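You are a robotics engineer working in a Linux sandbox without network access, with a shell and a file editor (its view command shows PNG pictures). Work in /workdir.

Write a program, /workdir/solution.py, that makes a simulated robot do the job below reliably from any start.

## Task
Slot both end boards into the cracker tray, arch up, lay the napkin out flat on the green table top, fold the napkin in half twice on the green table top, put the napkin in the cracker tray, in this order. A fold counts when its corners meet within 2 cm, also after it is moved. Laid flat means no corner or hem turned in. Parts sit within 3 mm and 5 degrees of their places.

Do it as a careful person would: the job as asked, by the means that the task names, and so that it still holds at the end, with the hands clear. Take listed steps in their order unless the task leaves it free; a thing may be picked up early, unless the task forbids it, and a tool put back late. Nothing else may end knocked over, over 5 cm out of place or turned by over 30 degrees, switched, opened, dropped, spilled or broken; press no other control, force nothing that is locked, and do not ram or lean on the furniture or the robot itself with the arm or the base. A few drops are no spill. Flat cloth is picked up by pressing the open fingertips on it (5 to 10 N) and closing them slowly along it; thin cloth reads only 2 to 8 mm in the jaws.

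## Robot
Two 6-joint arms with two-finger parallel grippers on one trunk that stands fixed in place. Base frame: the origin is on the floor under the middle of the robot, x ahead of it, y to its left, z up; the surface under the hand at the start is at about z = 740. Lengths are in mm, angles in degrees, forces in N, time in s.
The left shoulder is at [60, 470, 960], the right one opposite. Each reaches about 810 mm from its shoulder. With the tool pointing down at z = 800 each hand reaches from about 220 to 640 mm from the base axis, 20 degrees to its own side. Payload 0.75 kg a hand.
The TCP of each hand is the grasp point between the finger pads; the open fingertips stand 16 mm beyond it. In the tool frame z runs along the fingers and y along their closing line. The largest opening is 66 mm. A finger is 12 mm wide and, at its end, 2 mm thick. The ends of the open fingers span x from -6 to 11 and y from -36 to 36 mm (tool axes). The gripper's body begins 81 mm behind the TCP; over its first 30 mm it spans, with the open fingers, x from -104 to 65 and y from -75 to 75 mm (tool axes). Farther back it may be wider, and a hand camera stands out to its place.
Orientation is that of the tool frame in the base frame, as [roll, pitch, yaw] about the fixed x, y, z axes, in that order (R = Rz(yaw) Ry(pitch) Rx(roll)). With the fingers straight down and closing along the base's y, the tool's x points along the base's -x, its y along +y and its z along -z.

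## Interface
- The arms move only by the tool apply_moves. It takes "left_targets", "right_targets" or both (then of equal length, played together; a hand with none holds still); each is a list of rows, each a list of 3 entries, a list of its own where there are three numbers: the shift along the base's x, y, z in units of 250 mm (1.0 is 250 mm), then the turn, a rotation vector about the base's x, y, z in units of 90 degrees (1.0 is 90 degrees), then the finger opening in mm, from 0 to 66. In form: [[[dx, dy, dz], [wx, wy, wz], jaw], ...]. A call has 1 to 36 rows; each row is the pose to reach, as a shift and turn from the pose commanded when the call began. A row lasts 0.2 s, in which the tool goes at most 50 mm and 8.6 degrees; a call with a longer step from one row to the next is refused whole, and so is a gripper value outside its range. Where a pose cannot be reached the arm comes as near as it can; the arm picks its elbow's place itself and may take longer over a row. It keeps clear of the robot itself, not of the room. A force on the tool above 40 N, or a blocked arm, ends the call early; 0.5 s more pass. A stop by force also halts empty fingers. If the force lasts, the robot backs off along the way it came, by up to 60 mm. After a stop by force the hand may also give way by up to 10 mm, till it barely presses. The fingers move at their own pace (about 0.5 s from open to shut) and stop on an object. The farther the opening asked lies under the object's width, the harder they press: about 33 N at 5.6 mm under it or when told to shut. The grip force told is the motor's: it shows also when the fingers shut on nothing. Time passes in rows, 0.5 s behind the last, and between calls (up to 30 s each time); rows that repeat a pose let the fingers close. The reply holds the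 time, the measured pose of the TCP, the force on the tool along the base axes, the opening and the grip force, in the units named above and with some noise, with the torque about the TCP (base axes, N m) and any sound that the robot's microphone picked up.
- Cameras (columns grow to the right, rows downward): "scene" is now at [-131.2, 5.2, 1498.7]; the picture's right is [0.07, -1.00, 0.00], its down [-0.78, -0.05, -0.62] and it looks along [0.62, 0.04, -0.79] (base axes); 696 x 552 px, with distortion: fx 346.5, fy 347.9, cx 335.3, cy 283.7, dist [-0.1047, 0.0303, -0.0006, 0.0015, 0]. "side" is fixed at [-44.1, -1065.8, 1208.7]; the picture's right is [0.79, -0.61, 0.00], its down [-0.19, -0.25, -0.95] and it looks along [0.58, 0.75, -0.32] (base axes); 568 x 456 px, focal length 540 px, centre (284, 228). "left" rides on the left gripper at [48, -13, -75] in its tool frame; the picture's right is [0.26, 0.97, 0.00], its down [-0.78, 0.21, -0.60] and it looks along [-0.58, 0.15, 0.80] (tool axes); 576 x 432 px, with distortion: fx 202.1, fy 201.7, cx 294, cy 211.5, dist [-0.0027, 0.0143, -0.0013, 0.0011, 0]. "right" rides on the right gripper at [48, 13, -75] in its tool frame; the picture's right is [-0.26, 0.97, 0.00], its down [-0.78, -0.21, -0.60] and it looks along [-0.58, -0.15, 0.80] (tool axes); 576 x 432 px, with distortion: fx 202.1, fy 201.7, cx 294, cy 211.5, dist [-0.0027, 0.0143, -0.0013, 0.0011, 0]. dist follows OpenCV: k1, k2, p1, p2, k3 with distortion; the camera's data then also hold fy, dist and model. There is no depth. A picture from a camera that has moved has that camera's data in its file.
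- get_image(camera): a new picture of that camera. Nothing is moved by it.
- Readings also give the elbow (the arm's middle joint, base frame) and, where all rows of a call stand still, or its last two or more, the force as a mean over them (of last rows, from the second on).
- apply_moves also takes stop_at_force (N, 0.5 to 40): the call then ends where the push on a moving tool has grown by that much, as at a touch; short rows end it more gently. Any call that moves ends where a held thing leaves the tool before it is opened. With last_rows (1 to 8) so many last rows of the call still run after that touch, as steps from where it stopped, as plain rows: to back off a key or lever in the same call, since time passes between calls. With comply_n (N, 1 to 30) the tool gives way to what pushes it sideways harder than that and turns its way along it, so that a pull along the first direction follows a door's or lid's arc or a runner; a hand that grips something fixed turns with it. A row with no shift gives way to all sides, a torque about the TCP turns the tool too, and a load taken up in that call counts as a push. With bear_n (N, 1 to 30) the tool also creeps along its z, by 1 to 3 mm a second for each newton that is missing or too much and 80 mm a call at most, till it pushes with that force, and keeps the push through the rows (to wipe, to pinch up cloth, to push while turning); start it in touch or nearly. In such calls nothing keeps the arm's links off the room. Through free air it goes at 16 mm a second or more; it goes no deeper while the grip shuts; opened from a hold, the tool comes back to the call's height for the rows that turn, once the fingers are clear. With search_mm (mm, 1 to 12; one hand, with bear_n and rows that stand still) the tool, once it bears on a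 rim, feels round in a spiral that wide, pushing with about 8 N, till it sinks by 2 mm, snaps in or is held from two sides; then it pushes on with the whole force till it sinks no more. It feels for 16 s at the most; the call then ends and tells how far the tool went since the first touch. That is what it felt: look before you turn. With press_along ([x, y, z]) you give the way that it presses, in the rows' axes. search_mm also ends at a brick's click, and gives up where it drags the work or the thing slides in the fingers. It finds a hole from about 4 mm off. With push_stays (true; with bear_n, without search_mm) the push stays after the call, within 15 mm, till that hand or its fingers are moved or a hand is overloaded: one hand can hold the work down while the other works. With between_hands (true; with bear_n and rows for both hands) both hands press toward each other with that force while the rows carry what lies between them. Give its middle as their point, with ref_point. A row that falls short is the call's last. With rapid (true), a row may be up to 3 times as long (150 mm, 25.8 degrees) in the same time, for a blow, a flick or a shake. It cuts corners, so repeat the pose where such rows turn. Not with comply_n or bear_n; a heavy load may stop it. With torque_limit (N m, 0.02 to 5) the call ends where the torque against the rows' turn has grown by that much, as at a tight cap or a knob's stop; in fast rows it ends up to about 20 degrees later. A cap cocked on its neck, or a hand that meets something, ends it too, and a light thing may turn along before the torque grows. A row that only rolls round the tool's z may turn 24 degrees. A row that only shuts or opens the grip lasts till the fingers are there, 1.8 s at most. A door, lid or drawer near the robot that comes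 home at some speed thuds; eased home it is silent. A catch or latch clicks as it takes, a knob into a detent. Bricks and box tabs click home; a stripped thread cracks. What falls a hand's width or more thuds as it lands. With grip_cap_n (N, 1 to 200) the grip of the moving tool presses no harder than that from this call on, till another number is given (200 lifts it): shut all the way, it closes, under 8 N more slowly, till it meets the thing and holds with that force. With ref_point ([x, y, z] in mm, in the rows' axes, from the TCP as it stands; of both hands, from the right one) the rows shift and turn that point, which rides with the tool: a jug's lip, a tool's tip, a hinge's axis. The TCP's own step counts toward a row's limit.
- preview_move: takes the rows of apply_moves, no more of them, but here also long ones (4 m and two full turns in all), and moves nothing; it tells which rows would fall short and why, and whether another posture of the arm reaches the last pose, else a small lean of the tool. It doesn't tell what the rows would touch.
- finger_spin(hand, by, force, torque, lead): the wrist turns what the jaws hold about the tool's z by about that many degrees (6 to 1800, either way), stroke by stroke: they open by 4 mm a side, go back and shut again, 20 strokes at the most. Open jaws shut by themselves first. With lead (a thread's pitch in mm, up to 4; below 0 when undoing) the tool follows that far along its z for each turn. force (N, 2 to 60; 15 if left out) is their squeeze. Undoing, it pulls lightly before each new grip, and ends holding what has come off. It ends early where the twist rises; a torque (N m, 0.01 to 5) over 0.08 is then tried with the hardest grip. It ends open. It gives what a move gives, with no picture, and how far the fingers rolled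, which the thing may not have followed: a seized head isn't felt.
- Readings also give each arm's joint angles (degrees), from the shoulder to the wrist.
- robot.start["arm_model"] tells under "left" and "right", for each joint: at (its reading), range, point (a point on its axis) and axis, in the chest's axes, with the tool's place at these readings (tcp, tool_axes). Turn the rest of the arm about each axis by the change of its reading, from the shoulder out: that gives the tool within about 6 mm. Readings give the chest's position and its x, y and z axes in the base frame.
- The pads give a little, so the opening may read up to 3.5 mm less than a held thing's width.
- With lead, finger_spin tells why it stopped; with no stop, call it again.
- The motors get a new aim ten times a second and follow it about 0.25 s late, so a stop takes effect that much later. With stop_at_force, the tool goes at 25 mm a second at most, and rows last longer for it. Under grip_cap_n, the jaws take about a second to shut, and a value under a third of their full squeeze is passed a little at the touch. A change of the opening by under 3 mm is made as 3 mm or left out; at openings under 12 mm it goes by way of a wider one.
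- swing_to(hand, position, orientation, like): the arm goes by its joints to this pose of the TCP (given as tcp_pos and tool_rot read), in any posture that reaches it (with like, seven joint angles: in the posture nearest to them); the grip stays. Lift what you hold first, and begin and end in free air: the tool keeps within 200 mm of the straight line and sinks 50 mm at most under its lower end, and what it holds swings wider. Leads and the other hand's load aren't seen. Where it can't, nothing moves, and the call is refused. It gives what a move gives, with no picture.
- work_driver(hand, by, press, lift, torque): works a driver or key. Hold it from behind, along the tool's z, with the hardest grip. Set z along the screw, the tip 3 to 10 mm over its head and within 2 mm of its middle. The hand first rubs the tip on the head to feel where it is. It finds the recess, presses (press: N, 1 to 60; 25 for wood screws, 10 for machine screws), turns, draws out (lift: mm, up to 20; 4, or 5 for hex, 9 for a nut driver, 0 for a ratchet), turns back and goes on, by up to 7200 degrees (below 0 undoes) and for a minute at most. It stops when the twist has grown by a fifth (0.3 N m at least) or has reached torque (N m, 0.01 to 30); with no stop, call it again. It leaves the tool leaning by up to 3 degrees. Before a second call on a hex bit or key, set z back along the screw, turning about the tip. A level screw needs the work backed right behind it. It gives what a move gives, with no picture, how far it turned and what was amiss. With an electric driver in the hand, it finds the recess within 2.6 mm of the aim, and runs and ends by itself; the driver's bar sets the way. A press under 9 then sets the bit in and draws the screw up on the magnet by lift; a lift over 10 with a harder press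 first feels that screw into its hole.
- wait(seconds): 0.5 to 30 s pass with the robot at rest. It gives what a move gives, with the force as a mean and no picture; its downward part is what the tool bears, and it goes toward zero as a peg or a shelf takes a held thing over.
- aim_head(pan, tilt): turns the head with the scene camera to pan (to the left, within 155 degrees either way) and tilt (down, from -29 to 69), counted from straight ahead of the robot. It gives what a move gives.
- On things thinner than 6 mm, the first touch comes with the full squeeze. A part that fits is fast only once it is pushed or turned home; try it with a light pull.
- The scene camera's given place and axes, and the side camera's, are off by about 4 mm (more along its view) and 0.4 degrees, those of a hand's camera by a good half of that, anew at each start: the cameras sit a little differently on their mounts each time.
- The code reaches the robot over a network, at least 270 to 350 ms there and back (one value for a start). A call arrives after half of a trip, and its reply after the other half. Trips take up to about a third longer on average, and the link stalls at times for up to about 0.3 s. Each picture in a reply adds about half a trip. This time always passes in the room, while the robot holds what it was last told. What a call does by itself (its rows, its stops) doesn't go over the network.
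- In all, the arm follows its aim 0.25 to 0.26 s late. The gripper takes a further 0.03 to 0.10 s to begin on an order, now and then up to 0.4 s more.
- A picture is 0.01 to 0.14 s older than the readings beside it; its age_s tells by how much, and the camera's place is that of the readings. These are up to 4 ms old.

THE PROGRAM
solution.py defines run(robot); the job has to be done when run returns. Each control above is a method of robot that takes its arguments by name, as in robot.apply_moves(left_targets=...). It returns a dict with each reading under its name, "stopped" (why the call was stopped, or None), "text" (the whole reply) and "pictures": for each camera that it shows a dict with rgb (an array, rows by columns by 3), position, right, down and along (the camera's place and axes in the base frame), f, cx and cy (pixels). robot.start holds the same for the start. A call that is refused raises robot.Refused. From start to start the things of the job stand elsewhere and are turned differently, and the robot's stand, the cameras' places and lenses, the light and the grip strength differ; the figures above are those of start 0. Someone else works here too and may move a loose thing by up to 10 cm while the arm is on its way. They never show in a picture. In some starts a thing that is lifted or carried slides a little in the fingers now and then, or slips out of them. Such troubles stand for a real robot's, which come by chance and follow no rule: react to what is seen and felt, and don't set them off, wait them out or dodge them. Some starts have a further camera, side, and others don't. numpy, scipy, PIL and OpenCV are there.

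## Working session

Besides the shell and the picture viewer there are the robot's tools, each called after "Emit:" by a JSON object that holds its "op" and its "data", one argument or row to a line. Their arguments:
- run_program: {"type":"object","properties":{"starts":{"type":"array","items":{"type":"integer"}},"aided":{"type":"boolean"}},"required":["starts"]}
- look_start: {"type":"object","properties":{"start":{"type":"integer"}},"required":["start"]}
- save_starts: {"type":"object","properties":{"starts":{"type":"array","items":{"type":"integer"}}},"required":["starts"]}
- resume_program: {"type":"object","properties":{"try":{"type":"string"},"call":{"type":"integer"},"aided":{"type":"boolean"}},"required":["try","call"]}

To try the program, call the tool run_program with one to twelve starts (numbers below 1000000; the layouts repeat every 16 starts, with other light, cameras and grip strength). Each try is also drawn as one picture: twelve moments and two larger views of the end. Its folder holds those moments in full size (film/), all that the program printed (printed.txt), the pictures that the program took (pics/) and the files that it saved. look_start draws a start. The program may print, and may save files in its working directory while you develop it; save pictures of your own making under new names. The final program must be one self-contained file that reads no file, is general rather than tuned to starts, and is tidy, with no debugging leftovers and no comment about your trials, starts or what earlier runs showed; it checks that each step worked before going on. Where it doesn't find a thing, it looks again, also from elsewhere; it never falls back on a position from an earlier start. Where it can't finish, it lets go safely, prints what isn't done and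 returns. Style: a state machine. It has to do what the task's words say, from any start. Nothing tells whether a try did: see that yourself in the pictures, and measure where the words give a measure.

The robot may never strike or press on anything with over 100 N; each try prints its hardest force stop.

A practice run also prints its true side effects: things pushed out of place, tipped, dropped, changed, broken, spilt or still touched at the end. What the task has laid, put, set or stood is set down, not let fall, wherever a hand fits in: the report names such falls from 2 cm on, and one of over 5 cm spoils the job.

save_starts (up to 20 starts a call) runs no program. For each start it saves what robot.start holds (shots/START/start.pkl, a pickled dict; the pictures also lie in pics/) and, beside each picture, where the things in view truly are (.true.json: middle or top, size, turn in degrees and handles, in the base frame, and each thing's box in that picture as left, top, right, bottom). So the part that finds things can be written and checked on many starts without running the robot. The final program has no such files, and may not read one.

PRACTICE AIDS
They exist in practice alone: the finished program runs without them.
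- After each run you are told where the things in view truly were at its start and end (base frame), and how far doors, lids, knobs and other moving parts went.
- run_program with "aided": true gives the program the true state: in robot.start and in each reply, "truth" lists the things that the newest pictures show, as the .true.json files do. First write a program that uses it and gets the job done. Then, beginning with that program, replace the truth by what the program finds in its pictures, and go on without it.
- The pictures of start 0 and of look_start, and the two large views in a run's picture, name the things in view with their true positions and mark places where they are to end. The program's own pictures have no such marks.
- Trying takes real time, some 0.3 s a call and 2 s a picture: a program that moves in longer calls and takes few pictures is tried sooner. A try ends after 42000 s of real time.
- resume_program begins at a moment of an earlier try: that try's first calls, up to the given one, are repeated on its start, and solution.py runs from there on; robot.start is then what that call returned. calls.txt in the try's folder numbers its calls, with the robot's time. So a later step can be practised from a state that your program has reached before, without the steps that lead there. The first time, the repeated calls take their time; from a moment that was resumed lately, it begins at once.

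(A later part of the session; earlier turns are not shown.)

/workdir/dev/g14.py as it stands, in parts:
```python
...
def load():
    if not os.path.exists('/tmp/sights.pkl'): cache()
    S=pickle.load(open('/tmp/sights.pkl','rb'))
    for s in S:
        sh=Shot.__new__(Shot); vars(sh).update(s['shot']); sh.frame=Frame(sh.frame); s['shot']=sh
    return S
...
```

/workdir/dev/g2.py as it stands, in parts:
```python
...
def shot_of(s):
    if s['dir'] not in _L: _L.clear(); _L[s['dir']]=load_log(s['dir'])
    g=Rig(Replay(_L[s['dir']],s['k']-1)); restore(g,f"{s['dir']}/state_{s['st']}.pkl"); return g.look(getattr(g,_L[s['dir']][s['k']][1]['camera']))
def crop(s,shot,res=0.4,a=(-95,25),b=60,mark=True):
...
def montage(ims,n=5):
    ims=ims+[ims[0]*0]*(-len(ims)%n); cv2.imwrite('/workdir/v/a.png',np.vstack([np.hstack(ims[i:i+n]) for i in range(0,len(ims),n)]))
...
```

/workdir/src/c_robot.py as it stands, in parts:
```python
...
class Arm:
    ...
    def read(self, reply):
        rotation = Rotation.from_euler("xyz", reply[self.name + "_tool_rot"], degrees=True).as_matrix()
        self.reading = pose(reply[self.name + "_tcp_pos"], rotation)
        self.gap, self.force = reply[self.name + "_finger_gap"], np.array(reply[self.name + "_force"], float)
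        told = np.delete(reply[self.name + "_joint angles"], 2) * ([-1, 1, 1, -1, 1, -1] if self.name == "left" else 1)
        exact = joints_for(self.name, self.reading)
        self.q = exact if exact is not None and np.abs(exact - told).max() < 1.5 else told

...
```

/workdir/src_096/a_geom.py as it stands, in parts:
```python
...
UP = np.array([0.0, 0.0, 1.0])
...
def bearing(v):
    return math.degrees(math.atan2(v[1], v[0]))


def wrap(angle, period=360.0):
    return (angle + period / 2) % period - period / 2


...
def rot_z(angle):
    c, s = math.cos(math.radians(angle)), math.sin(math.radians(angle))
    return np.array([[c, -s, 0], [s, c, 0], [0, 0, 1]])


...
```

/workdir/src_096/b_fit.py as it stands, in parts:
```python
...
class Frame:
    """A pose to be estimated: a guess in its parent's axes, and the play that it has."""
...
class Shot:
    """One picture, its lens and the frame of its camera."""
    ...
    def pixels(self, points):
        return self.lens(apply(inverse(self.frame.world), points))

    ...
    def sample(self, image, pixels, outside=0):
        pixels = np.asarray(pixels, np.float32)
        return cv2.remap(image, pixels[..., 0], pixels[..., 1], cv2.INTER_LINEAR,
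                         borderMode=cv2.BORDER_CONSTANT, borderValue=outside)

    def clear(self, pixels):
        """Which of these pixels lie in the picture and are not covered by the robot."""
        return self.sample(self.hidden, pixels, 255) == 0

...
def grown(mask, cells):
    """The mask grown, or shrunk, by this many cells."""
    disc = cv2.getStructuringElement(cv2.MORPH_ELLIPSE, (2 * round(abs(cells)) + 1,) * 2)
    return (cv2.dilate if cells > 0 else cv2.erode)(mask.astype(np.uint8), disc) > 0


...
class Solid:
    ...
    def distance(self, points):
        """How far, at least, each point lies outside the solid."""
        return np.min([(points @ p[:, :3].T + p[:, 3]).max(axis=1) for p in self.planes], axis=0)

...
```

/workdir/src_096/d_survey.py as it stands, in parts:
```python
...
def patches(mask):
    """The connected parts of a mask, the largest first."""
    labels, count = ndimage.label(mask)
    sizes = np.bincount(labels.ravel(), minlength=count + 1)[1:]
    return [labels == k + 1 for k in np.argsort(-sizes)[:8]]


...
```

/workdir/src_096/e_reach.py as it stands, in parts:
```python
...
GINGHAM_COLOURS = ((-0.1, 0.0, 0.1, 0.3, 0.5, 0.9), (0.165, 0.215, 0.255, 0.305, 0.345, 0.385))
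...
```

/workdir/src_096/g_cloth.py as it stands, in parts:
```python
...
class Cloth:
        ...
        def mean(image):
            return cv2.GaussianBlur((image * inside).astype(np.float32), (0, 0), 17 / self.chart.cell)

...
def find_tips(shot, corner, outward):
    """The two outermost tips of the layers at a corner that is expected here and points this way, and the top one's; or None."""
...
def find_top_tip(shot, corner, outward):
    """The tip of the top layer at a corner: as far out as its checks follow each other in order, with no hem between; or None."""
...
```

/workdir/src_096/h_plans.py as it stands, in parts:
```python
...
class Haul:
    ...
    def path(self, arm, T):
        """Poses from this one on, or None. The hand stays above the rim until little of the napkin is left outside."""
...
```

```bash
cd /workdir/dev; grep -n "GINGHAM_COLOURS" -B1 -A3 ../src/d_survey.py | head -40; sed -n '/^class Shot/,/def hide/p' ../src/b_fit.py; cat g14.py; cat > h6.py <<'E'
from g2 import *
S=pickle.load(open('sights_096.pkl','rb')); out=[]
for s in S:
    s['shot']=shot_of(s); out.append(s)
for s in out:
    try: pickle.dumps(s['shot'])
    except Exception as e: print(e); break
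pickle.dump(out,open('/tmp/sights96.pkl','wb'))
E
python3 h6.py; ls -la /tmp/*.pkl
```

```text
class Shot:
    """One picture, its lens and the frame of its camera."""

    def __init__(self, picture, frame):
        self.frame = frame
        self.rgb = np.asarray(picture["rgb"], np.float32)
        self.focal = np.array([picture["f"], picture.get("fy", picture["f"])], float)
        self.centre = np.array([picture["cx"], picture["cy"]], float)
        self.dist = np.asarray(picture.get("dist", np.zeros(5)), float)
        self.hand = None
        self.hidden = np.zeros(self.rgb.shape[:2], np.uint8)
        self.smooth = cv2.GaussianBlur(self.rgb, (0, 0), 0.7)
        log = np.log(self.smooth + 4)
        red, yellow, light = log[..., 0] - log[..., 1], log[..., 1] - log[..., 2], self.smooth[..., 1]
        lit = light > 45
        green = lit & (red < np.percentile(red[lit], 2) + 0.07) if lit.any() else ~lit
        self.table_rgb = np.median(self.smooth[green], axis=0)
        self.red = red - np.median(red[green])
        self.yellow = yellow - np.median(yellow[green])
        self.light = light / np.median(light[green])

    def lens(self, local):
        """Pixels of points given in the camera's axes."""
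        x, y = (local[..., :2] / np.maximum(local[..., 2:], 1.0)).T
        k1, k2, p1, p2, _ = self.dist
        r = np.minimum(x * x + y * y, 3.5)
        k = 1 + k1 * r + k2 * r * r
        bent = [x * k + 2 * p1 * x * y + p2 * (r + 2 * x * x), y * k + 2 * p2 * x * y + p1 * (r + 2 * y * y)]
        return np.array(bent).T * self.focal + self.centre

    def pixels(self, points):
        return self.lens(apply(inverse(self.frame.world), points))

    def rays(self, pixels):
        K = np.array([[self.focal[0], 0, self.centre[0]], [0, self.focal[1], self.centre[1]], [0, 0, 1]])
        flat = cv2.undistortPoints(np.asarray(pixels, float).reshape(-1, 1, 2), K, self.dist)[:, 0]
        return np.c_[flat, np.ones(len(flat))] @ self.frame.world[:3, :3].T

    def on_level(self, pixels, z=TABLE_Z):
        eye, rays = self.frame.world[:3, 3], self.rays(pixels)
        return eye + rays * ((z - eye[2]) / np.minimum(rays[:, 2], -1e-3))[:, None]

    def sample(self, image, pixels, outside=0):
        pixels = np.asarray(pixels, np.float32)
        return cv2.remap(image, pixels[..., 0], pixels[..., 1], cv2.INTER_LINEAR,
                         borderMode=cv2.BORDER_CONSTANT, borderValue=outside)

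    def clear(self, pixels):
        """Which of these pixels lie in the picture and are not covered by the robot."""
        return self.sample(self.hidden, pixels, 255) == 0

    def hide(self, points, margin):
from g2 import *
from scipy import sparse
exec(open('top.py').read())
class Lite:
    pass
def cache():
    S=pickle.load(open('sights_094.pkl','rb'))+pickle.load(open('sights_095.pkl','rb'))
    for s in S:
        sh=shot_of(s); sh.smooth=None; sh.rgb=sh.rgb.astype(np.uint8); sh.frame=Frame(sh.frame.world); sh.hand=None; s['shot']=vars(sh); s['shot']['frame']=sh.frame.world
    pickle.dump(S,open('/tmp/sights.pkl','wb'))
def load():
    if not os.path.exists('/tmp/sights.pkl'): cache()
    S=pickle.load(open('/tmp/sights.pkl','rb'))
    for s in S:
        sh=Shot.__new__(Shot); vars(sh).update(s['shot']); sh.frame=Frame(sh.frame); s['shot']=sh
    return S
if __name__=='__main__':
    S=load(); ims=[]; rows=[]
    for s in S:
        sh=s['shot']; d={}; tips=find_tips(sh,s['c'],s['o']); t=find_top_tip(sh,s['c'],s['o'],d)
        sp=99 if t is None or tips is None else spatial.distance.pdist(np.vstack([tips,t])).max(); s['sp']=sp; s['d']=d; s['t']=t
        rows.append((round(s['true']),s['seen'],round(sp),s['name']+s['state'][0]))
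    print(' '.join('%d:%d/%d'%r[:3] for r in sorted(rows)))
    bad=[s for s in S if abs(s['sp']-s['true'])>8 and min(s['sp'],s['true'])<26]; print(len(bad))
    for s in bad[:20]:
        im=crop(s,s['shot'],res=0.4); o=s['o']; w=np.cross(UP,o); d=s['d']
        def px(P): q=P-s['c']; return (int((60-q@w)/.4),int((25-q@o)/.4))
        if d:
            for k,c in enumerate(d['cells']):
                P=s['c']+(c[0]-90)*(rot_z(45)@o)+(c[1]-90)*(rot_z(-45)@o); cv2.circle(im,px(P),2,(255,0,0) if k in d['top'] else (0,0,255),-1)
            cv2.circle(im,px(s['t']),5,(255,255,0),1)
        cv2.putText(im,'%d %.2f'%(s['sp'],d['sc'][d['top'][-1]] if d else 0),(3,30),0,0.5,(255,255,0),1); ims.append(im)
    montage(ims,5)
-rw-r--r-- 1 agent agent 446015767 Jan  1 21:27 /tmp/sights.pkl
-rw-r--r-- 1 agent agent 432784791 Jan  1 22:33 /tmp/sights96.pkl
```

```bash
cd /workdir/dev; rm /tmp/sights96.pkl; grep -n "GINGHAM_COLOURS =" ../src/*.py; cat > h6.py <<'E'
from g2 import *
import g14
def cache(run):
    S=pickle.load(open(f'sights_{run}.pkl','rb'))
    for s in S:
        sh=shot_of(s); sh.smooth=None; sh.rgb=sh.rgb.astype(np.uint8); sh.frame=Frame(sh.frame.world); sh.hand=None; s['shot']=vars(sh); s['shot']['frame']=sh.frame.world
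    pickle.dump(S,open(f'/tmp/sights{run}.pkl','wb'))
def load(runs=('096',),old=True):
    out=g14.load() if old else []
    for run in runs:
        if not os.path.exists(f'/tmp/sights{run}.pkl'): cache(run)
        S=pickle.load(open(f'/tmp/sights{run}.pkl','rb'))
        for s in S:
            sh=Shot.__new__(Shot); vars(sh).update(s['shot']); sh.frame=Frame(sh.frame); s['shot']=sh
        out+=S
    return out
if __name__=='__main__':
    S=load(old=False); ims=[]
    for s in S:
        if s['name'] in ('120.0@304','120.0@341','126.0@311','126.0@331','129.0@407','121.0@280','127.1@531','130.0@433'):
            sh=s['shot']; o=s['o']; res=0.5
            ahead,aside=np.meshgrid(np.arange(30,-70,-res),np.arange(60,-60,-res),indexing='ij'); P=s['c']+ahead[...,None]*o+aside[...,None]*np.cross(UP,o); px=sh.pixels(P.reshape(-1,3)).reshape(*ahead.shape,2)
            red,yel=sh.sample(sh.red,px),sh.sample(sh.yellow,px); r=cv2.GaussianBlur((red-np.interp(yel,*GINGHAM_COLOURS)).astype(np.float32),(0,0),1.5)
            a=crop(s,sh,res=res,a=(-70,30)); b=cv2.applyColorMap(np.clip((r+0.05)/0.2*255,0,255).astype(np.uint8),cv2.COLORMAP_JET); c=cv2.applyColorMap(np.clip((yel+0.2)/1.2*255,0,255).astype(np.uint8),cv2.COLORMAP_JET)
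            ims+= [a,b,c]
    montage(ims,6)
E
python3 h6.py
```

```text
../src/e_reach.py:10:GINGHAM_COLOURS = ((-0.1, 0.0, 0.1, 0.3, 0.5, 0.9), (0.165, 0.215, 0.255, 0.305, 0.345, 0.385))
```

View /workdir/v/a.png

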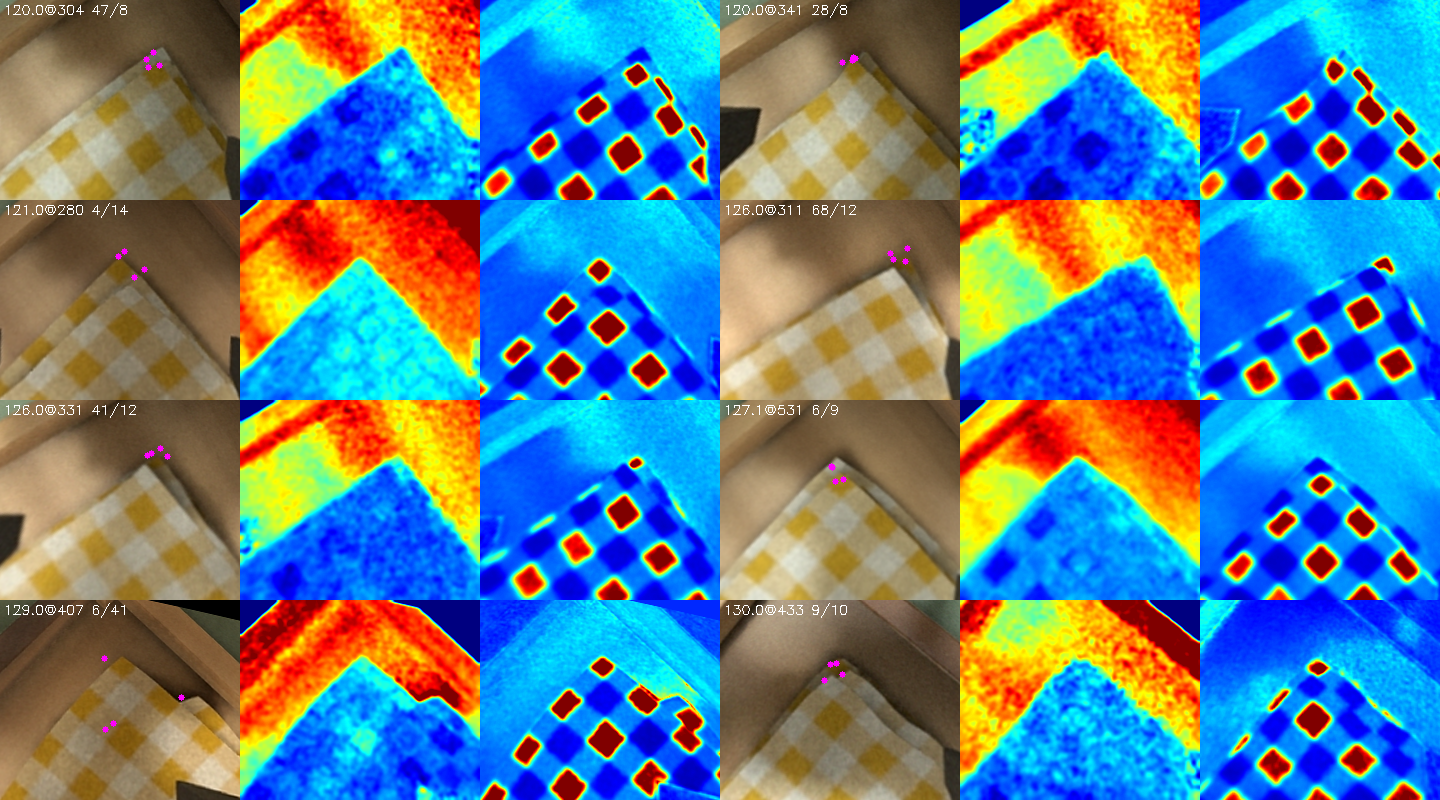

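```bash
cd /workdir/dev; grep -n "def grown" -A12 ../src/*.py | cut -d- -f3- | head -40; cat > h7.py <<'E'
from h6 import *
def tips2(shot, corner, outward, dbg):
    ahead, aside = np.meshgrid(np.arange(-70, 40, 0.5), np.arange(-65, 65.1, 0.5), indexing="ij")
    points = corner + ahead[..., None] * outward + aside[..., None] * np.cross(UP, outward)
    pixels = shot.pixels(points.reshape(-1, 3)).reshape(*ahead.shape, 2)
    red, yellow, light = (shot.sample(image, pixels) for image in (shot.red, shot.yellow, shot.light))
    redder = cv2.GaussianBlur((red - np.interp(yellow, *GINGHAM_COLOURS)).astype(np.float32), (0, 0), 1.5)
    level = np.median(redder[ahead < -30 - np.abs(aside)])
    wood = redder > np.clip(level + 0.05, 0.025, 0.065)
    seen = (light > 0.2) & shot.clear(pixels)
    parts = patches(grown(grown((red > 0.085) & ~wood & seen, -3), 3))
    cloth = max(parts, key=lambda part: np.sum(part & (yellow > 0.3)), default=None)
    if cloth is None or np.sum(cloth & (yellow > 0.3)) < 400: return None
    cloth=ndimage.binary_fill_holes(cloth)
    tips = [points[cloth][np.argmax((ahead + slant * aside)[cloth])] for slant in (-0.65, 0.65)]
    # share of cloth within 7 mm of each outline cell
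    disc=cv2.getStructuringElement(cv2.MORPH_ELLIPSE,(25,25)).astype(np.float32); disc/=disc.sum()
    share=cv2.filter2D(cloth.astype(np.float32),-1,disc)
    free=grown(np.pad(shot.clear(pixels)[1:-1,1:-1],1),-16)
    edge=cloth&~grown(cloth,-1)&free
    dist=np.linalg.norm(points-np.mean(tips,axis=0),axis=2)
    far=edge&(dist>18)
    k=np.unravel_index(np.argmin(np.where(far,share,9)),share.shape)
    dbg.update(cloth=cloth,points=points,side=points[k],share=share[k],dist=dist[k],level=level)
    top = find_top_tip(shot, np.mean(tips, axis=0), outward)
    return np.array(tips if top is None else tips + [top])
def verdict(t):
    if t is None: return 99,99
    w,*o=spatial.distance.pdist(t); return w,max([w-2,*o])
if __name__=='__main__':
    S=load(); rows=[]
    for s in S:
        d={}; a=verdict(find_tips(s['shot'],s['c'],s['o'])); b=verdict(tips2(s['shot'],s['c'],s['o'],d)); s['d']=d; s['a']=a; s['b']=b
    print('changed',[(s['name']+s['state'][0],int(s['true']),int(s['a'][1]),int(s['b'][1]),round(float(s['d'].get('level',0)),3)) for s in S if abs(s['a'][1]-s['b'][1])>4])
    T=sorted([s for s in S if s['d']],key=lambda s:s['d']['share'])
    print(' '.join('%.2f:%d/%d/%d'%(s['d']['share'],s['true'],s['b'][1],s['d']['dist']) for s in T[:70]))
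    ims=[]
    for s in [s for s in T if s['b'][1]<21][:20]:
        im=crop(s,s['shot'],res=0.4); o=s['o']; w=np.cross(UP,o); d=s['d']
        def px(P): q=P-s['c']; return (int((60-q@w)/.4),int((25-q@o)/.4))
        for P in d['points'][d['cloth']&~grown(d['cloth'],-1)][::3]: cv2.circle(im,px(P),0,(255,0,0),-1)
        cv2.circle(im,px(d['side']),6,(255,255,0),1); cv2.putText(im,'%.2f'%d['share'],(3,30),0,0.5,(255,255,0),1); ims.append(im)
    montage(ims,5)
E
python3 h7.py
```

```text
../src/b_fit.py:105:def grown(mask, cells):
    """The mask grown, or shrunk, by this many cells."""
    disc = cv2.getStructuringElement(cv2.MORPH_ELLIPSE, (2 * round(abs(cells)) + 1,) * 2)
    return (cv2.dilate if cells > 0 else cv2.erode)(mask.astype(np.uint8), disc) > 0


def box(xs, ys, zs):
    return np.array([[x, y, z] for x in xs for y in ys for z in zs], float)


class Solid:
    """A union of convex parts, with points spread along its edges."""

changed [('105.1@370t', 67, 3, 9, 0.007), ('107.0@211t', 26, 6, 23, 0.034), ('120.0@304t', 8, 49, 8, -0.01), ('120.0@320t', 7, 36, 7, -0.012), ('120.0@330t', 11, 35, 6, -0.015), ('120.0@341t', 8, 28, 9, -0.014), ('120.0@352t', 9, 24, 5, -0.017), ('120.0@362t', 14, 36, 5, -0.017), ('120.1@570t', 13, 80, 11, -0.012), ('120.1@581t', 11, 30, 8, -0.011), ('126.0@311t', 12, 66, 98, -0.009), ('126.0@341t', 10, 33, 65, -0.005)]
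0.19:32/50/26 0.22:76/49/30 0.24:22/22/67 0.25:39/38/19 0.25:12/12/78 0.25:13/53/27 0.26:28/23/23 0.27:41/44/81 0.28:35/35/18 0.28:21/21/22 0.29:38/38/20 0.29:31/23/24 0.29:30/29/24 0.30:14/5/23 0.30:43/42/21 0.30:54/52/26 0.30:36/36/18 0.31:38/37/18 0.31:45/45/22 0.32:33/33/18 0.32:38/38/19 0.33:38/37/18 0.33:24/23/56 0.33:12/98/48 0.34:36/36/18 0.34:47/45/22 0.34:36/14/32 0.34:46/47/23 0.35:34/34/18 0.35:10/13/47 0.35:37/35/18 0.35:10/65/30 0.36:23/26/25 0.36:39/47/22 0.36:24/18/21 0.36:46/36/41 0.36:26/23/22 0.37:25/27/22 0.37:30/31/28 0.37:15/17/68 0.38:39/27/23 0.38:12/43/22 0.39:14/55/44 0.39:74/88/18 0.39:42/12/37 0.39:11/15/78 0.40:11/10/51 0.41:31/32/18 0.41:34/31/18 0.41:25/23/37 0.41:8/9/45 0.42:46/33/55 0.42:40/38/41 0.42:9/5/45 0.42:16/9/18 0.43:9/6/30 0.43:22/14/53 0.43:28/27/50 0.43:12/9/65 0.43:69/76/26 0.44:32/35/18 0.44:7/7/31 0.44:28/27/42 0.44:21/20/21 0.44:13/11/28 0.44:13/15/66 0.44:11/8/65 0.44:15/3/41 0.45:43/22/49 0.45:19/15/28
```

View /workdir/v/a.png

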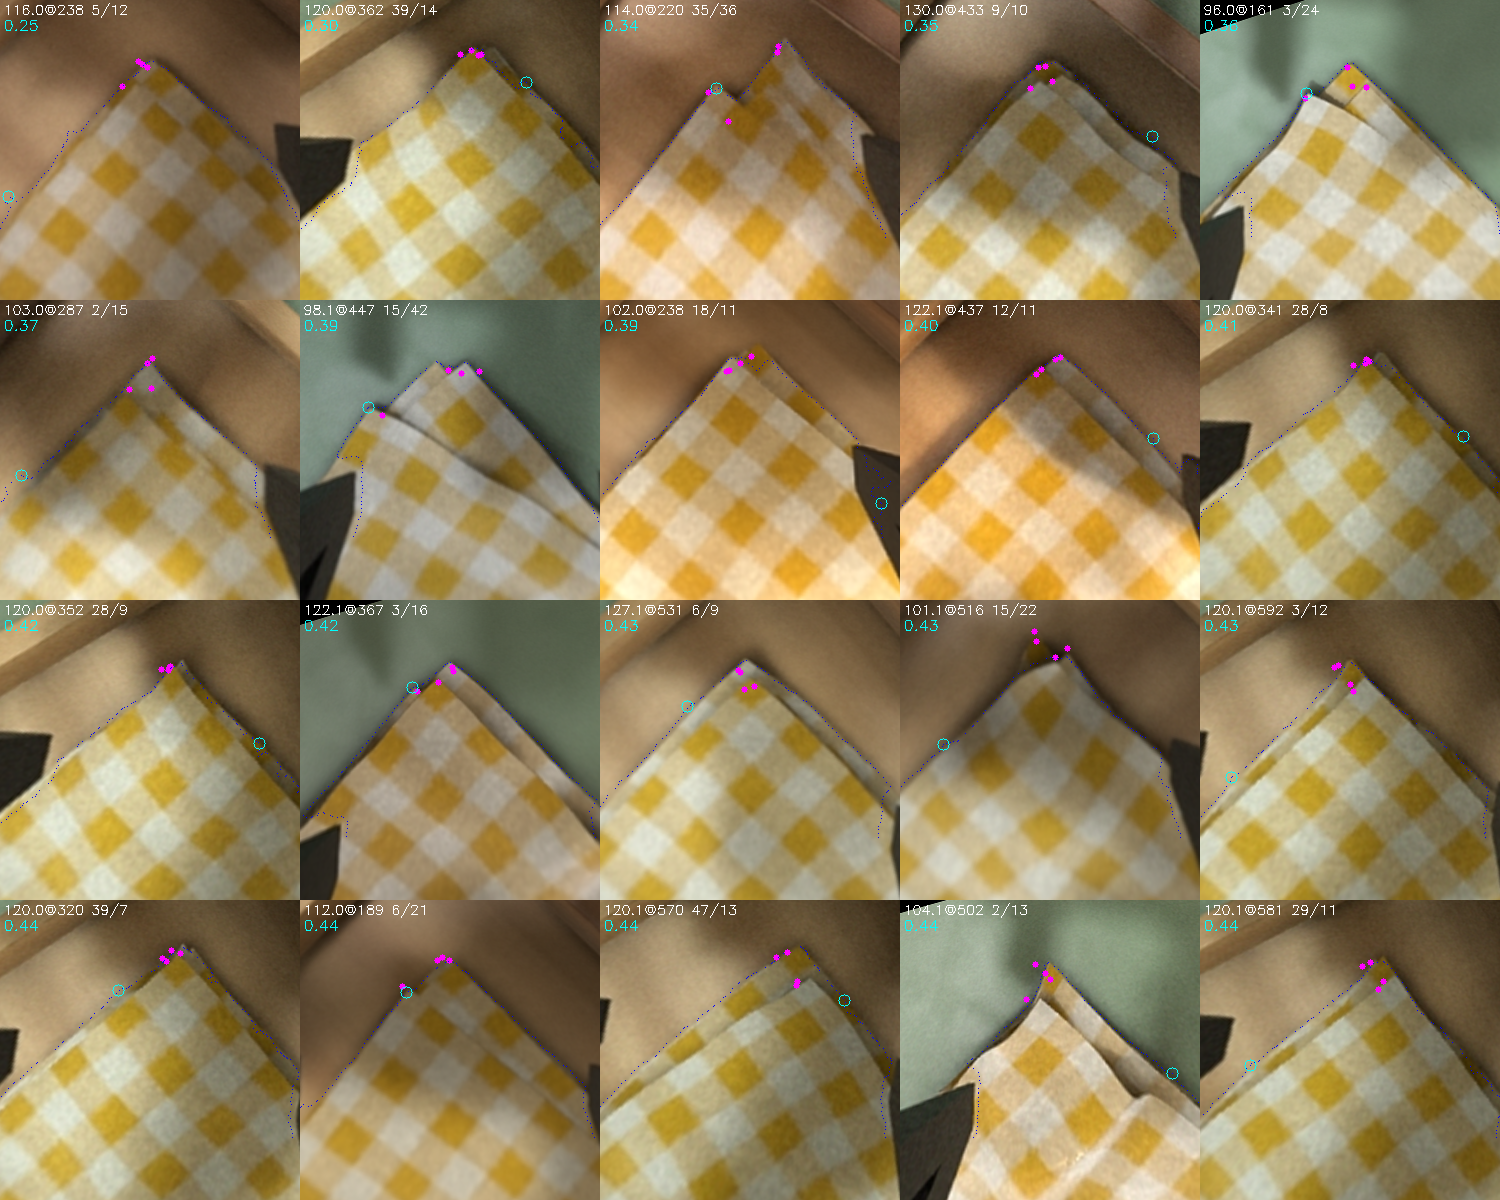

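```bash
cd /workdir/dev; cat > h7.py <<'E'
from h6 import *
def tips2(shot, corner, outward, dbg):
    ahead, aside = np.meshgrid(np.arange(-70, 40, 0.5), np.arange(-65, 65.1, 0.5), indexing="ij")
    points = corner + ahead[..., None] * outward + aside[..., None] * np.cross(UP, outward)
    pixels = shot.pixels(points.reshape(-1, 3)).reshape(*ahead.shape, 2)
    red, yellow, light = (shot.sample(image, pixels) for image in (shot.red, shot.yellow, shot.light))
    redder = cv2.GaussianBlur((red - np.interp(yellow, *GINGHAM_COLOURS)).astype(np.float32), (0, 0), 1.5)
    redder -= np.clip(np.median(redder[ahead < -30 - np.abs(aside)]), -0.03, 0.02)
    seen = (light > 0.2) & shot.clear(pixels)
    marks = np.zeros(ahead.shape, np.int32)
    marks[grown((redder < 0.03) & (red > 0.085) & seen, -3)] = 1
    marks[grown((redder > 0.06) | (red < 0.07), -3) | ~seen] = 2
    tints = np.dstack([128 + 700 * redder, 700 * red, 128 + 60 * np.log(light + 0.02)])
    flooded = cv2.watershed(np.clip(tints, 0, 255).astype(np.uint8), marks)
    parts = patches(grown(grown(flooded == 1, -3), 3))
    cloth = max(parts, key=lambda part: np.sum(part & (yellow > 0.3)), default=None)
    if cloth is None or np.sum(cloth & (yellow > 0.3)) < 400: return None
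    cloth=ndimage.binary_fill_holes(cloth)
    tips = [points[cloth][np.argmax((ahead + slant * aside)[cloth])] for slant in (-0.65, 0.65)]
    disc=cv2.getStructuringElement(cv2.MORPH_ELLIPSE,(25,25)).astype(np.float32); disc/=disc.sum()
    share=cv2.filter2D(cloth.astype(np.float32),-1,disc)
    free=grown(np.pad(shot.clear(pixels)[1:-1,1:-1],1),-14)
    edge=cloth&~grown(cloth,-1)&free
    dist=np.linalg.norm(points-np.mean(tips,axis=0),axis=2)
    far=edge&(dist>18)&(dist<62)
    k=np.unravel_index(np.argmin(np.where(far,share,9)),share.shape)
    dbg.update(cloth=cloth,points=points,side=points[k],share=share[k],dist=dist[k])
    top = find_top_tip(shot, np.mean(tips, axis=0), outward)
    return np.array(tips if top is None else tips + [top])
def verdict(t):
    if t is None: return 99,99
    w,*o=spatial.distance.pdist(t); return w,max([w-2,*o])
def show(T):
    ims=[]
    for s in T:
        im=crop(s,s['shot'],res=0.4); o=s['o']; w=np.cross(UP,o); d=s['d']
        def px(P): q=P-s['c']; return (int((60-q@w)/.4),int((25-q@o)/.4))
        for P in d['points'][d['cloth']&~grown(d['cloth'],-1)][::2]: cv2.circle(im,px(P),0,(255,0,0),-1)
        cv2.circle(im,px(d['side']),6,(255,255,0),1); cv2.putText(im,'%.2f %d'%(d['share'],s['b'][1]),(3,30),0,0.5,(255,255,0),1); ims.append(im)
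    montage(ims,5)
def data():
    S=load()
    for s in S:
        m=s['C'][np.argsort(spatial.distance.cdist(s['C'],s['C']).sum(1))[:3]].mean(0); s['c']=np.r_[m[:2],s['c'][2]]+5*s['o']
    return S
if __name__=='__main__':
    S=data(); rows=[]
    for s in S:
        d={}; a=verdict(find_tips(s['shot'],s['c'],s['o'])); b=verdict(tips2(s['shot'],s['c'],s['o'],d)); s['d']=d; s['a']=a; s['b']=b
    print('changed',[(s['name']+s['state'][0],int(s['true']),int(s['a'][1]),int(s['b'][1])) for s in S if abs(s['a'][1]-s['b'][1])>4])
    T=sorted([s for s in S if s['d']],key=lambda s:s['d']['share'])
    print(' '.join('%.2f:%d/%d/%d'%(s['d']['share'],s['true'],s['b'][1],s['d']['dist']) for s in T[:70]))
    print('missed',[(s['name']+s['state'][0],int(s['true']),int(s['b'][1]),round(float(s['d']['share']),2)) for s in T if s['true']>22 and s['b'][1]<21])
    print('false',[(s['name']+s['state'][0],int(s['true']),int(s['b'][1])) for s in S if s['true']<18 and s['b'][1]>21])
    show([s for s in T if s['b'][1]<21][:10]+[s for s in T if s['name'][:3] in('129','126')][:10])
E
python3 h7.py
```

```text
changed [('100.1@509g', 30, 30, 21), ('101.0@187g', 24, 21, 26), ('101.1@516t', 22, 12, 22), ('106.1@528g', 46, 36, 58), ('107.0@211t', 26, 23, 9), ('96.1@326t', 20, 16, 20), ('114.0@186g', 53, 57, 36), ('119.0@261g', 29, 20, 32), ('120.0@304t', 8, 49, 7), ('120.0@320t', 7, 36, 7), ('120.0@330t', 11, 35, 6), ('120.0@341t', 8, 29, 7), ('120.0@352t', 9, 26, 5), ('120.0@362t', 14, 36, 10), ('120.1@570t', 13, 43, 11), ('120.1@581t', 11, 30, 7), ('126.0@311t', 12, 56, 70), ('126.0@321t', 13, 56, 29), ('126.0@331t', 12, 44, 17), ('126.0@341t', 10, 33, 15), ('129.0@310g', 31, 25, 1)]
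0.20:76/47/30 0.22:32/47/57 0.23:74/60/33 0.25:30/21/21 0.25:39/38/18 0.28:36/36/18 0.28:43/43/22 0.29:54/52/26 0.30:38/38/19 0.31:38/38/19 0.31:28/23/23 0.31:38/38/19 0.31:41/44/22 0.31:23/24/22 0.32:46/47/23 0.32:45/46/23 0.32:36/15/33 0.32:31/1/21 0.33:26/9/61 0.33:12/70/36 0.33:38/37/18 0.33:14/55/18 0.33:36/35/18 0.34:37/35/18 0.34:47/45/22 0.34:34/34/18 0.34:33/33/18 0.34:11/18/51 0.36:35/35/18 0.37:10/10/46 0.37:24/19/21 0.38:22/21/22 0.38:30/30/28 0.38:39/50/25 0.38:15/16/39 0.38:11/9/29 0.38:67/6/22 0.39:46/58/42 0.39:21/20/57 0.39:40/39/40 0.39:12/17/42 0.39:11/6/51 0.40:16/12/51 0.40:42/12/36 0.40:12/13/43 0.40:25/26/25 0.40:28/27/61 0.40:11/7/46 0.41:20/20/39 0.41:8/7/38 0.41:21/21/36 0.41:12/13/37 0.42:12/8/53 0.42:15/14/23 0.42:23/18/41 0.42:31/31/18 0.42:13/12/52 0.42:13/12/55 0.42:31/20/38 0.42:7/7/52 0.42:15/2/43 0.42:24/23/24 0.42:46/35/61 0.42:8/7/41 0.43:34/34/18 0.43:14/10/46 0.43:13/11/28 0.43:39/27/50 0.43:7/8/26 0.44:11/10/38
missed [('114.0@220t', 36, 15, 0.32), ('129.0@310g', 31, 1, 0.32), ('107.0@211t', 26, 9, 0.33), ('96.0@161g', 24, 19, 0.37), ('105.1@370t', 67, 6, 0.38), ('98.1@447g', 42, 12, 0.4), ('101.0@235t', 23, 18, 0.42), ('119.0@297t', 31, 20, 0.42), ('102.2@622t', 43, 20, 0.45), ('101.0@195g', 23, 17, 0.48), ('105.1@345g', 71, 15, 0.48), ('115.0@230t', 24, 15, 0.48)]
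false [('98.1@523t', 14, 55), ('126.0@311t', 12, 70), ('126.0@321t', 13, 29)]
```

View /workdir/v/a.png

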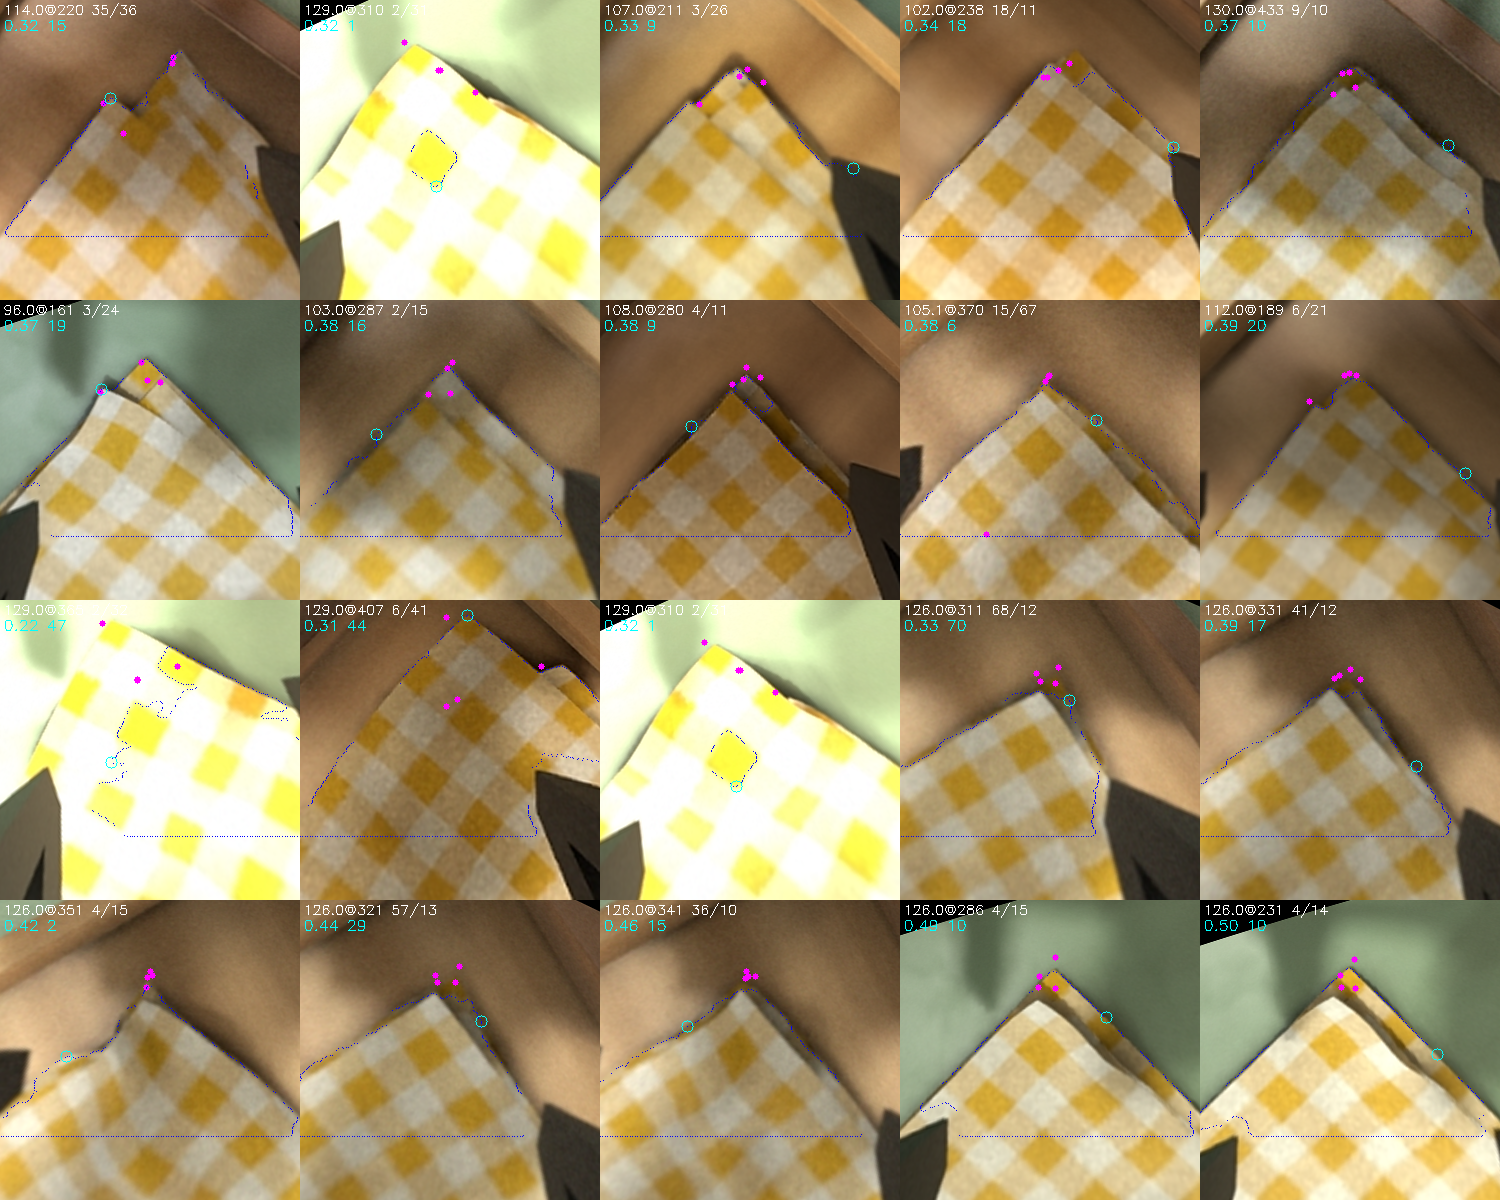

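```bash
cd /workdir/dev; python3 - <<'E'
s=open('h7.py').read()
a=s.index('def tips2'); b=s.index('def verdict')
s=s[:a]+'''def close_view(shot, corner, first, second, u, v):
    u, v = np.meshgrid(u, v, indexing="ij")
    points = corner + u[..., None] * first + v[..., None] * second
    return u, v, points, shot.pixels(points.reshape(-1, 3)).reshape(*u.shape, 2)
def find_diagonal(shot, corner, outward):
    ahead, aside, _, pixels = close_view(shot, corner, outward, np.cross(UP, outward), np.arange(-70, 0, 0.5), np.arange(-50, 50, 0.5))
    slope = np.dot(np.dstack(np.gradient(cv2.GaussianBlur(shot.sample(shot.yellow, pixels), (0, 0), 2))), [1, 1j])
    slope = slope[(ahead < -np.abs(aside)) & grown(shot.clear(pixels), -8)]
    return rot_z(np.angle(-np.sum(slope ** 4 / (np.abs(slope) ** 2 + 1e-9)), deg=True) / 4) @ outward
def tips2(shot, corner, outward, dbg):
    o=outward; outward=find_diagonal(shot, corner, outward); dbg['turn']=wrap(bearing(outward)-bearing(o))
    ahead, aside, points, pixels = close_view(shot, corner, outward, np.cross(UP, outward), np.arange(-70, 40, 0.5), np.arange(-65, 65, 0.5))
    red, yellow, light = (shot.sample(image, pixels) for image in (shot.red, shot.yellow, shot.light))
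    glare = shot.sample(shot.rgb, pixels).min(axis=2) > 240
    redder = cv2.GaussianBlur((red - np.interp(yellow, *GINGHAM_COLOURS)).astype(np.float32), (0, 0), 1.5)
    redder -= np.clip(np.median(redder[ahead < -30 - np.abs(aside)]), -0.03, 0.02)
    seen = (light > 0.2) & shot.clear(pixels)
    marks = np.zeros(ahead.shape, np.int32)
    marks[grown((redder > 0.06) | (red < 0.05), -3)] = 2
    marks[grown((redder < 0.03) & (red > 0.085) | (yellow > 0.7) | glare, -2)] = 1
    marks[~seen] = 2
    tints = np.dstack([128 + 700 * redder, 700 * red, 128 + 60 * np.log(light + 0.02)])
    flooded = cv2.watershed(np.clip(tints, 0, 255).astype(np.uint8), marks)
    parts = patches(grown(grown(flooded != 2, -4), 3))
    cloth = max(parts, key=lambda part: np.sum(part & (yellow > 0.3)), default=None)
    if cloth is None or np.sum(cloth & (yellow > 0.3)) < 400: return None
    cloth=ndimage.binary_fill_holes(cloth)
    tips = [points[cloth][np.argmax((ahead + slant * aside)[cloth])] for slant in (-0.65, 0.65)]
    disc=cv2.getStructuringElement(cv2.MORPH_ELLIPSE,(25,25)).astype(np.float32); disc/=disc.sum()
    share=cv2.filter2D(cloth.astype(np.float32),-1,disc)
    free=grown(np.pad(seen[2:-2,2:-2],2),-12)
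    edge=cloth&~grown(cloth,-1)&free
    main=points[cloth][np.argmax(ahead[cloth])]
    dist=np.linalg.norm(points-main,axis=2)
    far=edge&(dist>20)&(dist<55)
    k=np.unravel_index(np.argmin(np.where(far,share,9)),share.shape)
    dbg.update(cloth=cloth,points=points,side=points[k],share=share[k],dist=dist[k])
    top = find_top_tip(shot, np.mean(tips, axis=0), outward)
    return np.array(tips if top is None else tips + [top])
'''+s[b:]
s=s.replace("show([s for s in T if s['b'][1]<21][:10]+[s for s in T if s['name'][:3] in('129','126')][:10])","print('turn',np.percentile([s['d']['turn'] for s in T],[0,5,25,50,75,95,100]).round()); show([s for s in T if s['b'][1]<21][:10]+[s for s in T if s['name'][:3] in('129',) or s['true']<18 and s['b'][1]>21 or s['true']>28 and s['b'][1]<21][:10])")
open('h7.py','w').write(s)
E
python3 h7.py
```

```text
changed [('100.0@207t', 24, 23, 28), ('100.1@509g', 30, 30, 37), ('100.1@534t', 46, 35, 55), ('101.0@187g', 24, 21, 26), ('101.1@466g', 14, 13, 9), ('101.1@501t', 25, 23, 9), ('101.1@516t', 22, 12, 7), ('102.2@622t', 43, 22, 26), ('102.2@633t', 39, 46, 22), ('107.0@211t', 26, 23, 8), ('107.1@422t', 76, 47, 59), ('98.0@254t', 23, 26, 6), ('98.1@447g', 42, 12, 40), ('98.1@523t', 14, 55, 15), ('114.0@186g', 53, 57, 47), ('119.0@261g', 29, 20, 33), ('120.0@304t', 8, 49, 6), ('120.0@320t', 7, 36, 6), ('120.0@330t', 11, 35, 6), ('120.0@341t', 8, 29, 7), ('120.0@352t', 9, 26, 5), ('120.0@362t', 14, 36, 10), ('120.1@570t', 13, 43, 12), ('120.1@581t', 11, 30, 10), ('123.0@260t', 11, 5, 10), ('126.0@311t', 12, 56, 8), ('126.0@321t', 13, 56, 9), ('126.0@331t', 12, 44, 5), ('126.0@341t', 10, 33, 5), ('129.0@310g', 31, 25, 51), ('129.0@365g', 32, 50, 73), ('129.0@407t', 41, 44, 2)]
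0.27:76/59/49 0.28:33/33/31 0.29:30/29/29 0.29:28/24/23 0.29:54/52/52 0.29:36/15/33 0.30:38/37/36 0.30:32/32/31 0.30:43/42/42 0.30:21/23/22 0.30:46/46/47 0.30:28/27/26 0.30:39/39/38 0.31:34/31/31 0.31:38/38/30 0.31:74/58/45 0.31:26/26/26 0.31:24/25/24 0.31:34/34/34 0.32:31/33/31 0.32:38/37/25 0.32:20/20/20 0.32:37/35/34 0.32:47/45/38 0.32:36/35/29 0.32:38/38/38 0.32:36/37/30 0.32:23/6/23 0.32:35/35/34 0.33:31/51/32 0.34:45/46/46 0.34:19/19/20 0.35:29/33/20 0.36:12/8/23 0.37:25/28/21 0.37:23/25/27 0.37:13/9/29 0.38:24/20/21 0.38:30/30/27 0.38:32/73/31 0.38:42/40/30 0.39:15/16/39 0.39:10/11/28 0.40:22/22/23 0.40:12/5/42 0.40:11/8/30 0.40:21/21/37 0.41:11/13/53 0.41:8/6/40 0.41:67/9/39 0.41:14/15/20 0.41:7/6/52 0.42:14/10/45 0.42:24/28/26 0.42:24/25/27 0.42:20/20/42 0.42:15/15/23 0.43:22/21/20 0.43:13/12/51 0.43:11/6/25 0.43:12/9/43 0.43:26/8/24 0.43:12/11/37 0.43:11/9/54 0.43:44/27/48 0.43:23/18/41 0.43:15/2/43 0.44:39/22/42 0.44:8/7/47 0.44:9/5/44
missed [('114.0@220t', 36, 15, 0.29), ('98.0@254t', 23, 6, 0.32), ('96.0@161g', 24, 20, 0.38), ('105.1@370t', 67, 9, 0.41), ('107.0@211t', 26, 8, 0.43), ('101.0@235t', 23, 18, 0.43), ('101.1@501t', 25, 9, 0.44), ('129.0@407t', 41, 2, 0.47), ('101.1@516t', 22, 7, 0.48), ('119.0@297t', 31, 20, 0.48), ('115.0@230t', 24, 15, 0.48), ('101.0@195g', 23, 17, 0.48), ('105.1@345g', 71, 14, 0.49)]
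false []
turn [-13.  -6.  -2.   0.   3.   7.  17.]
```

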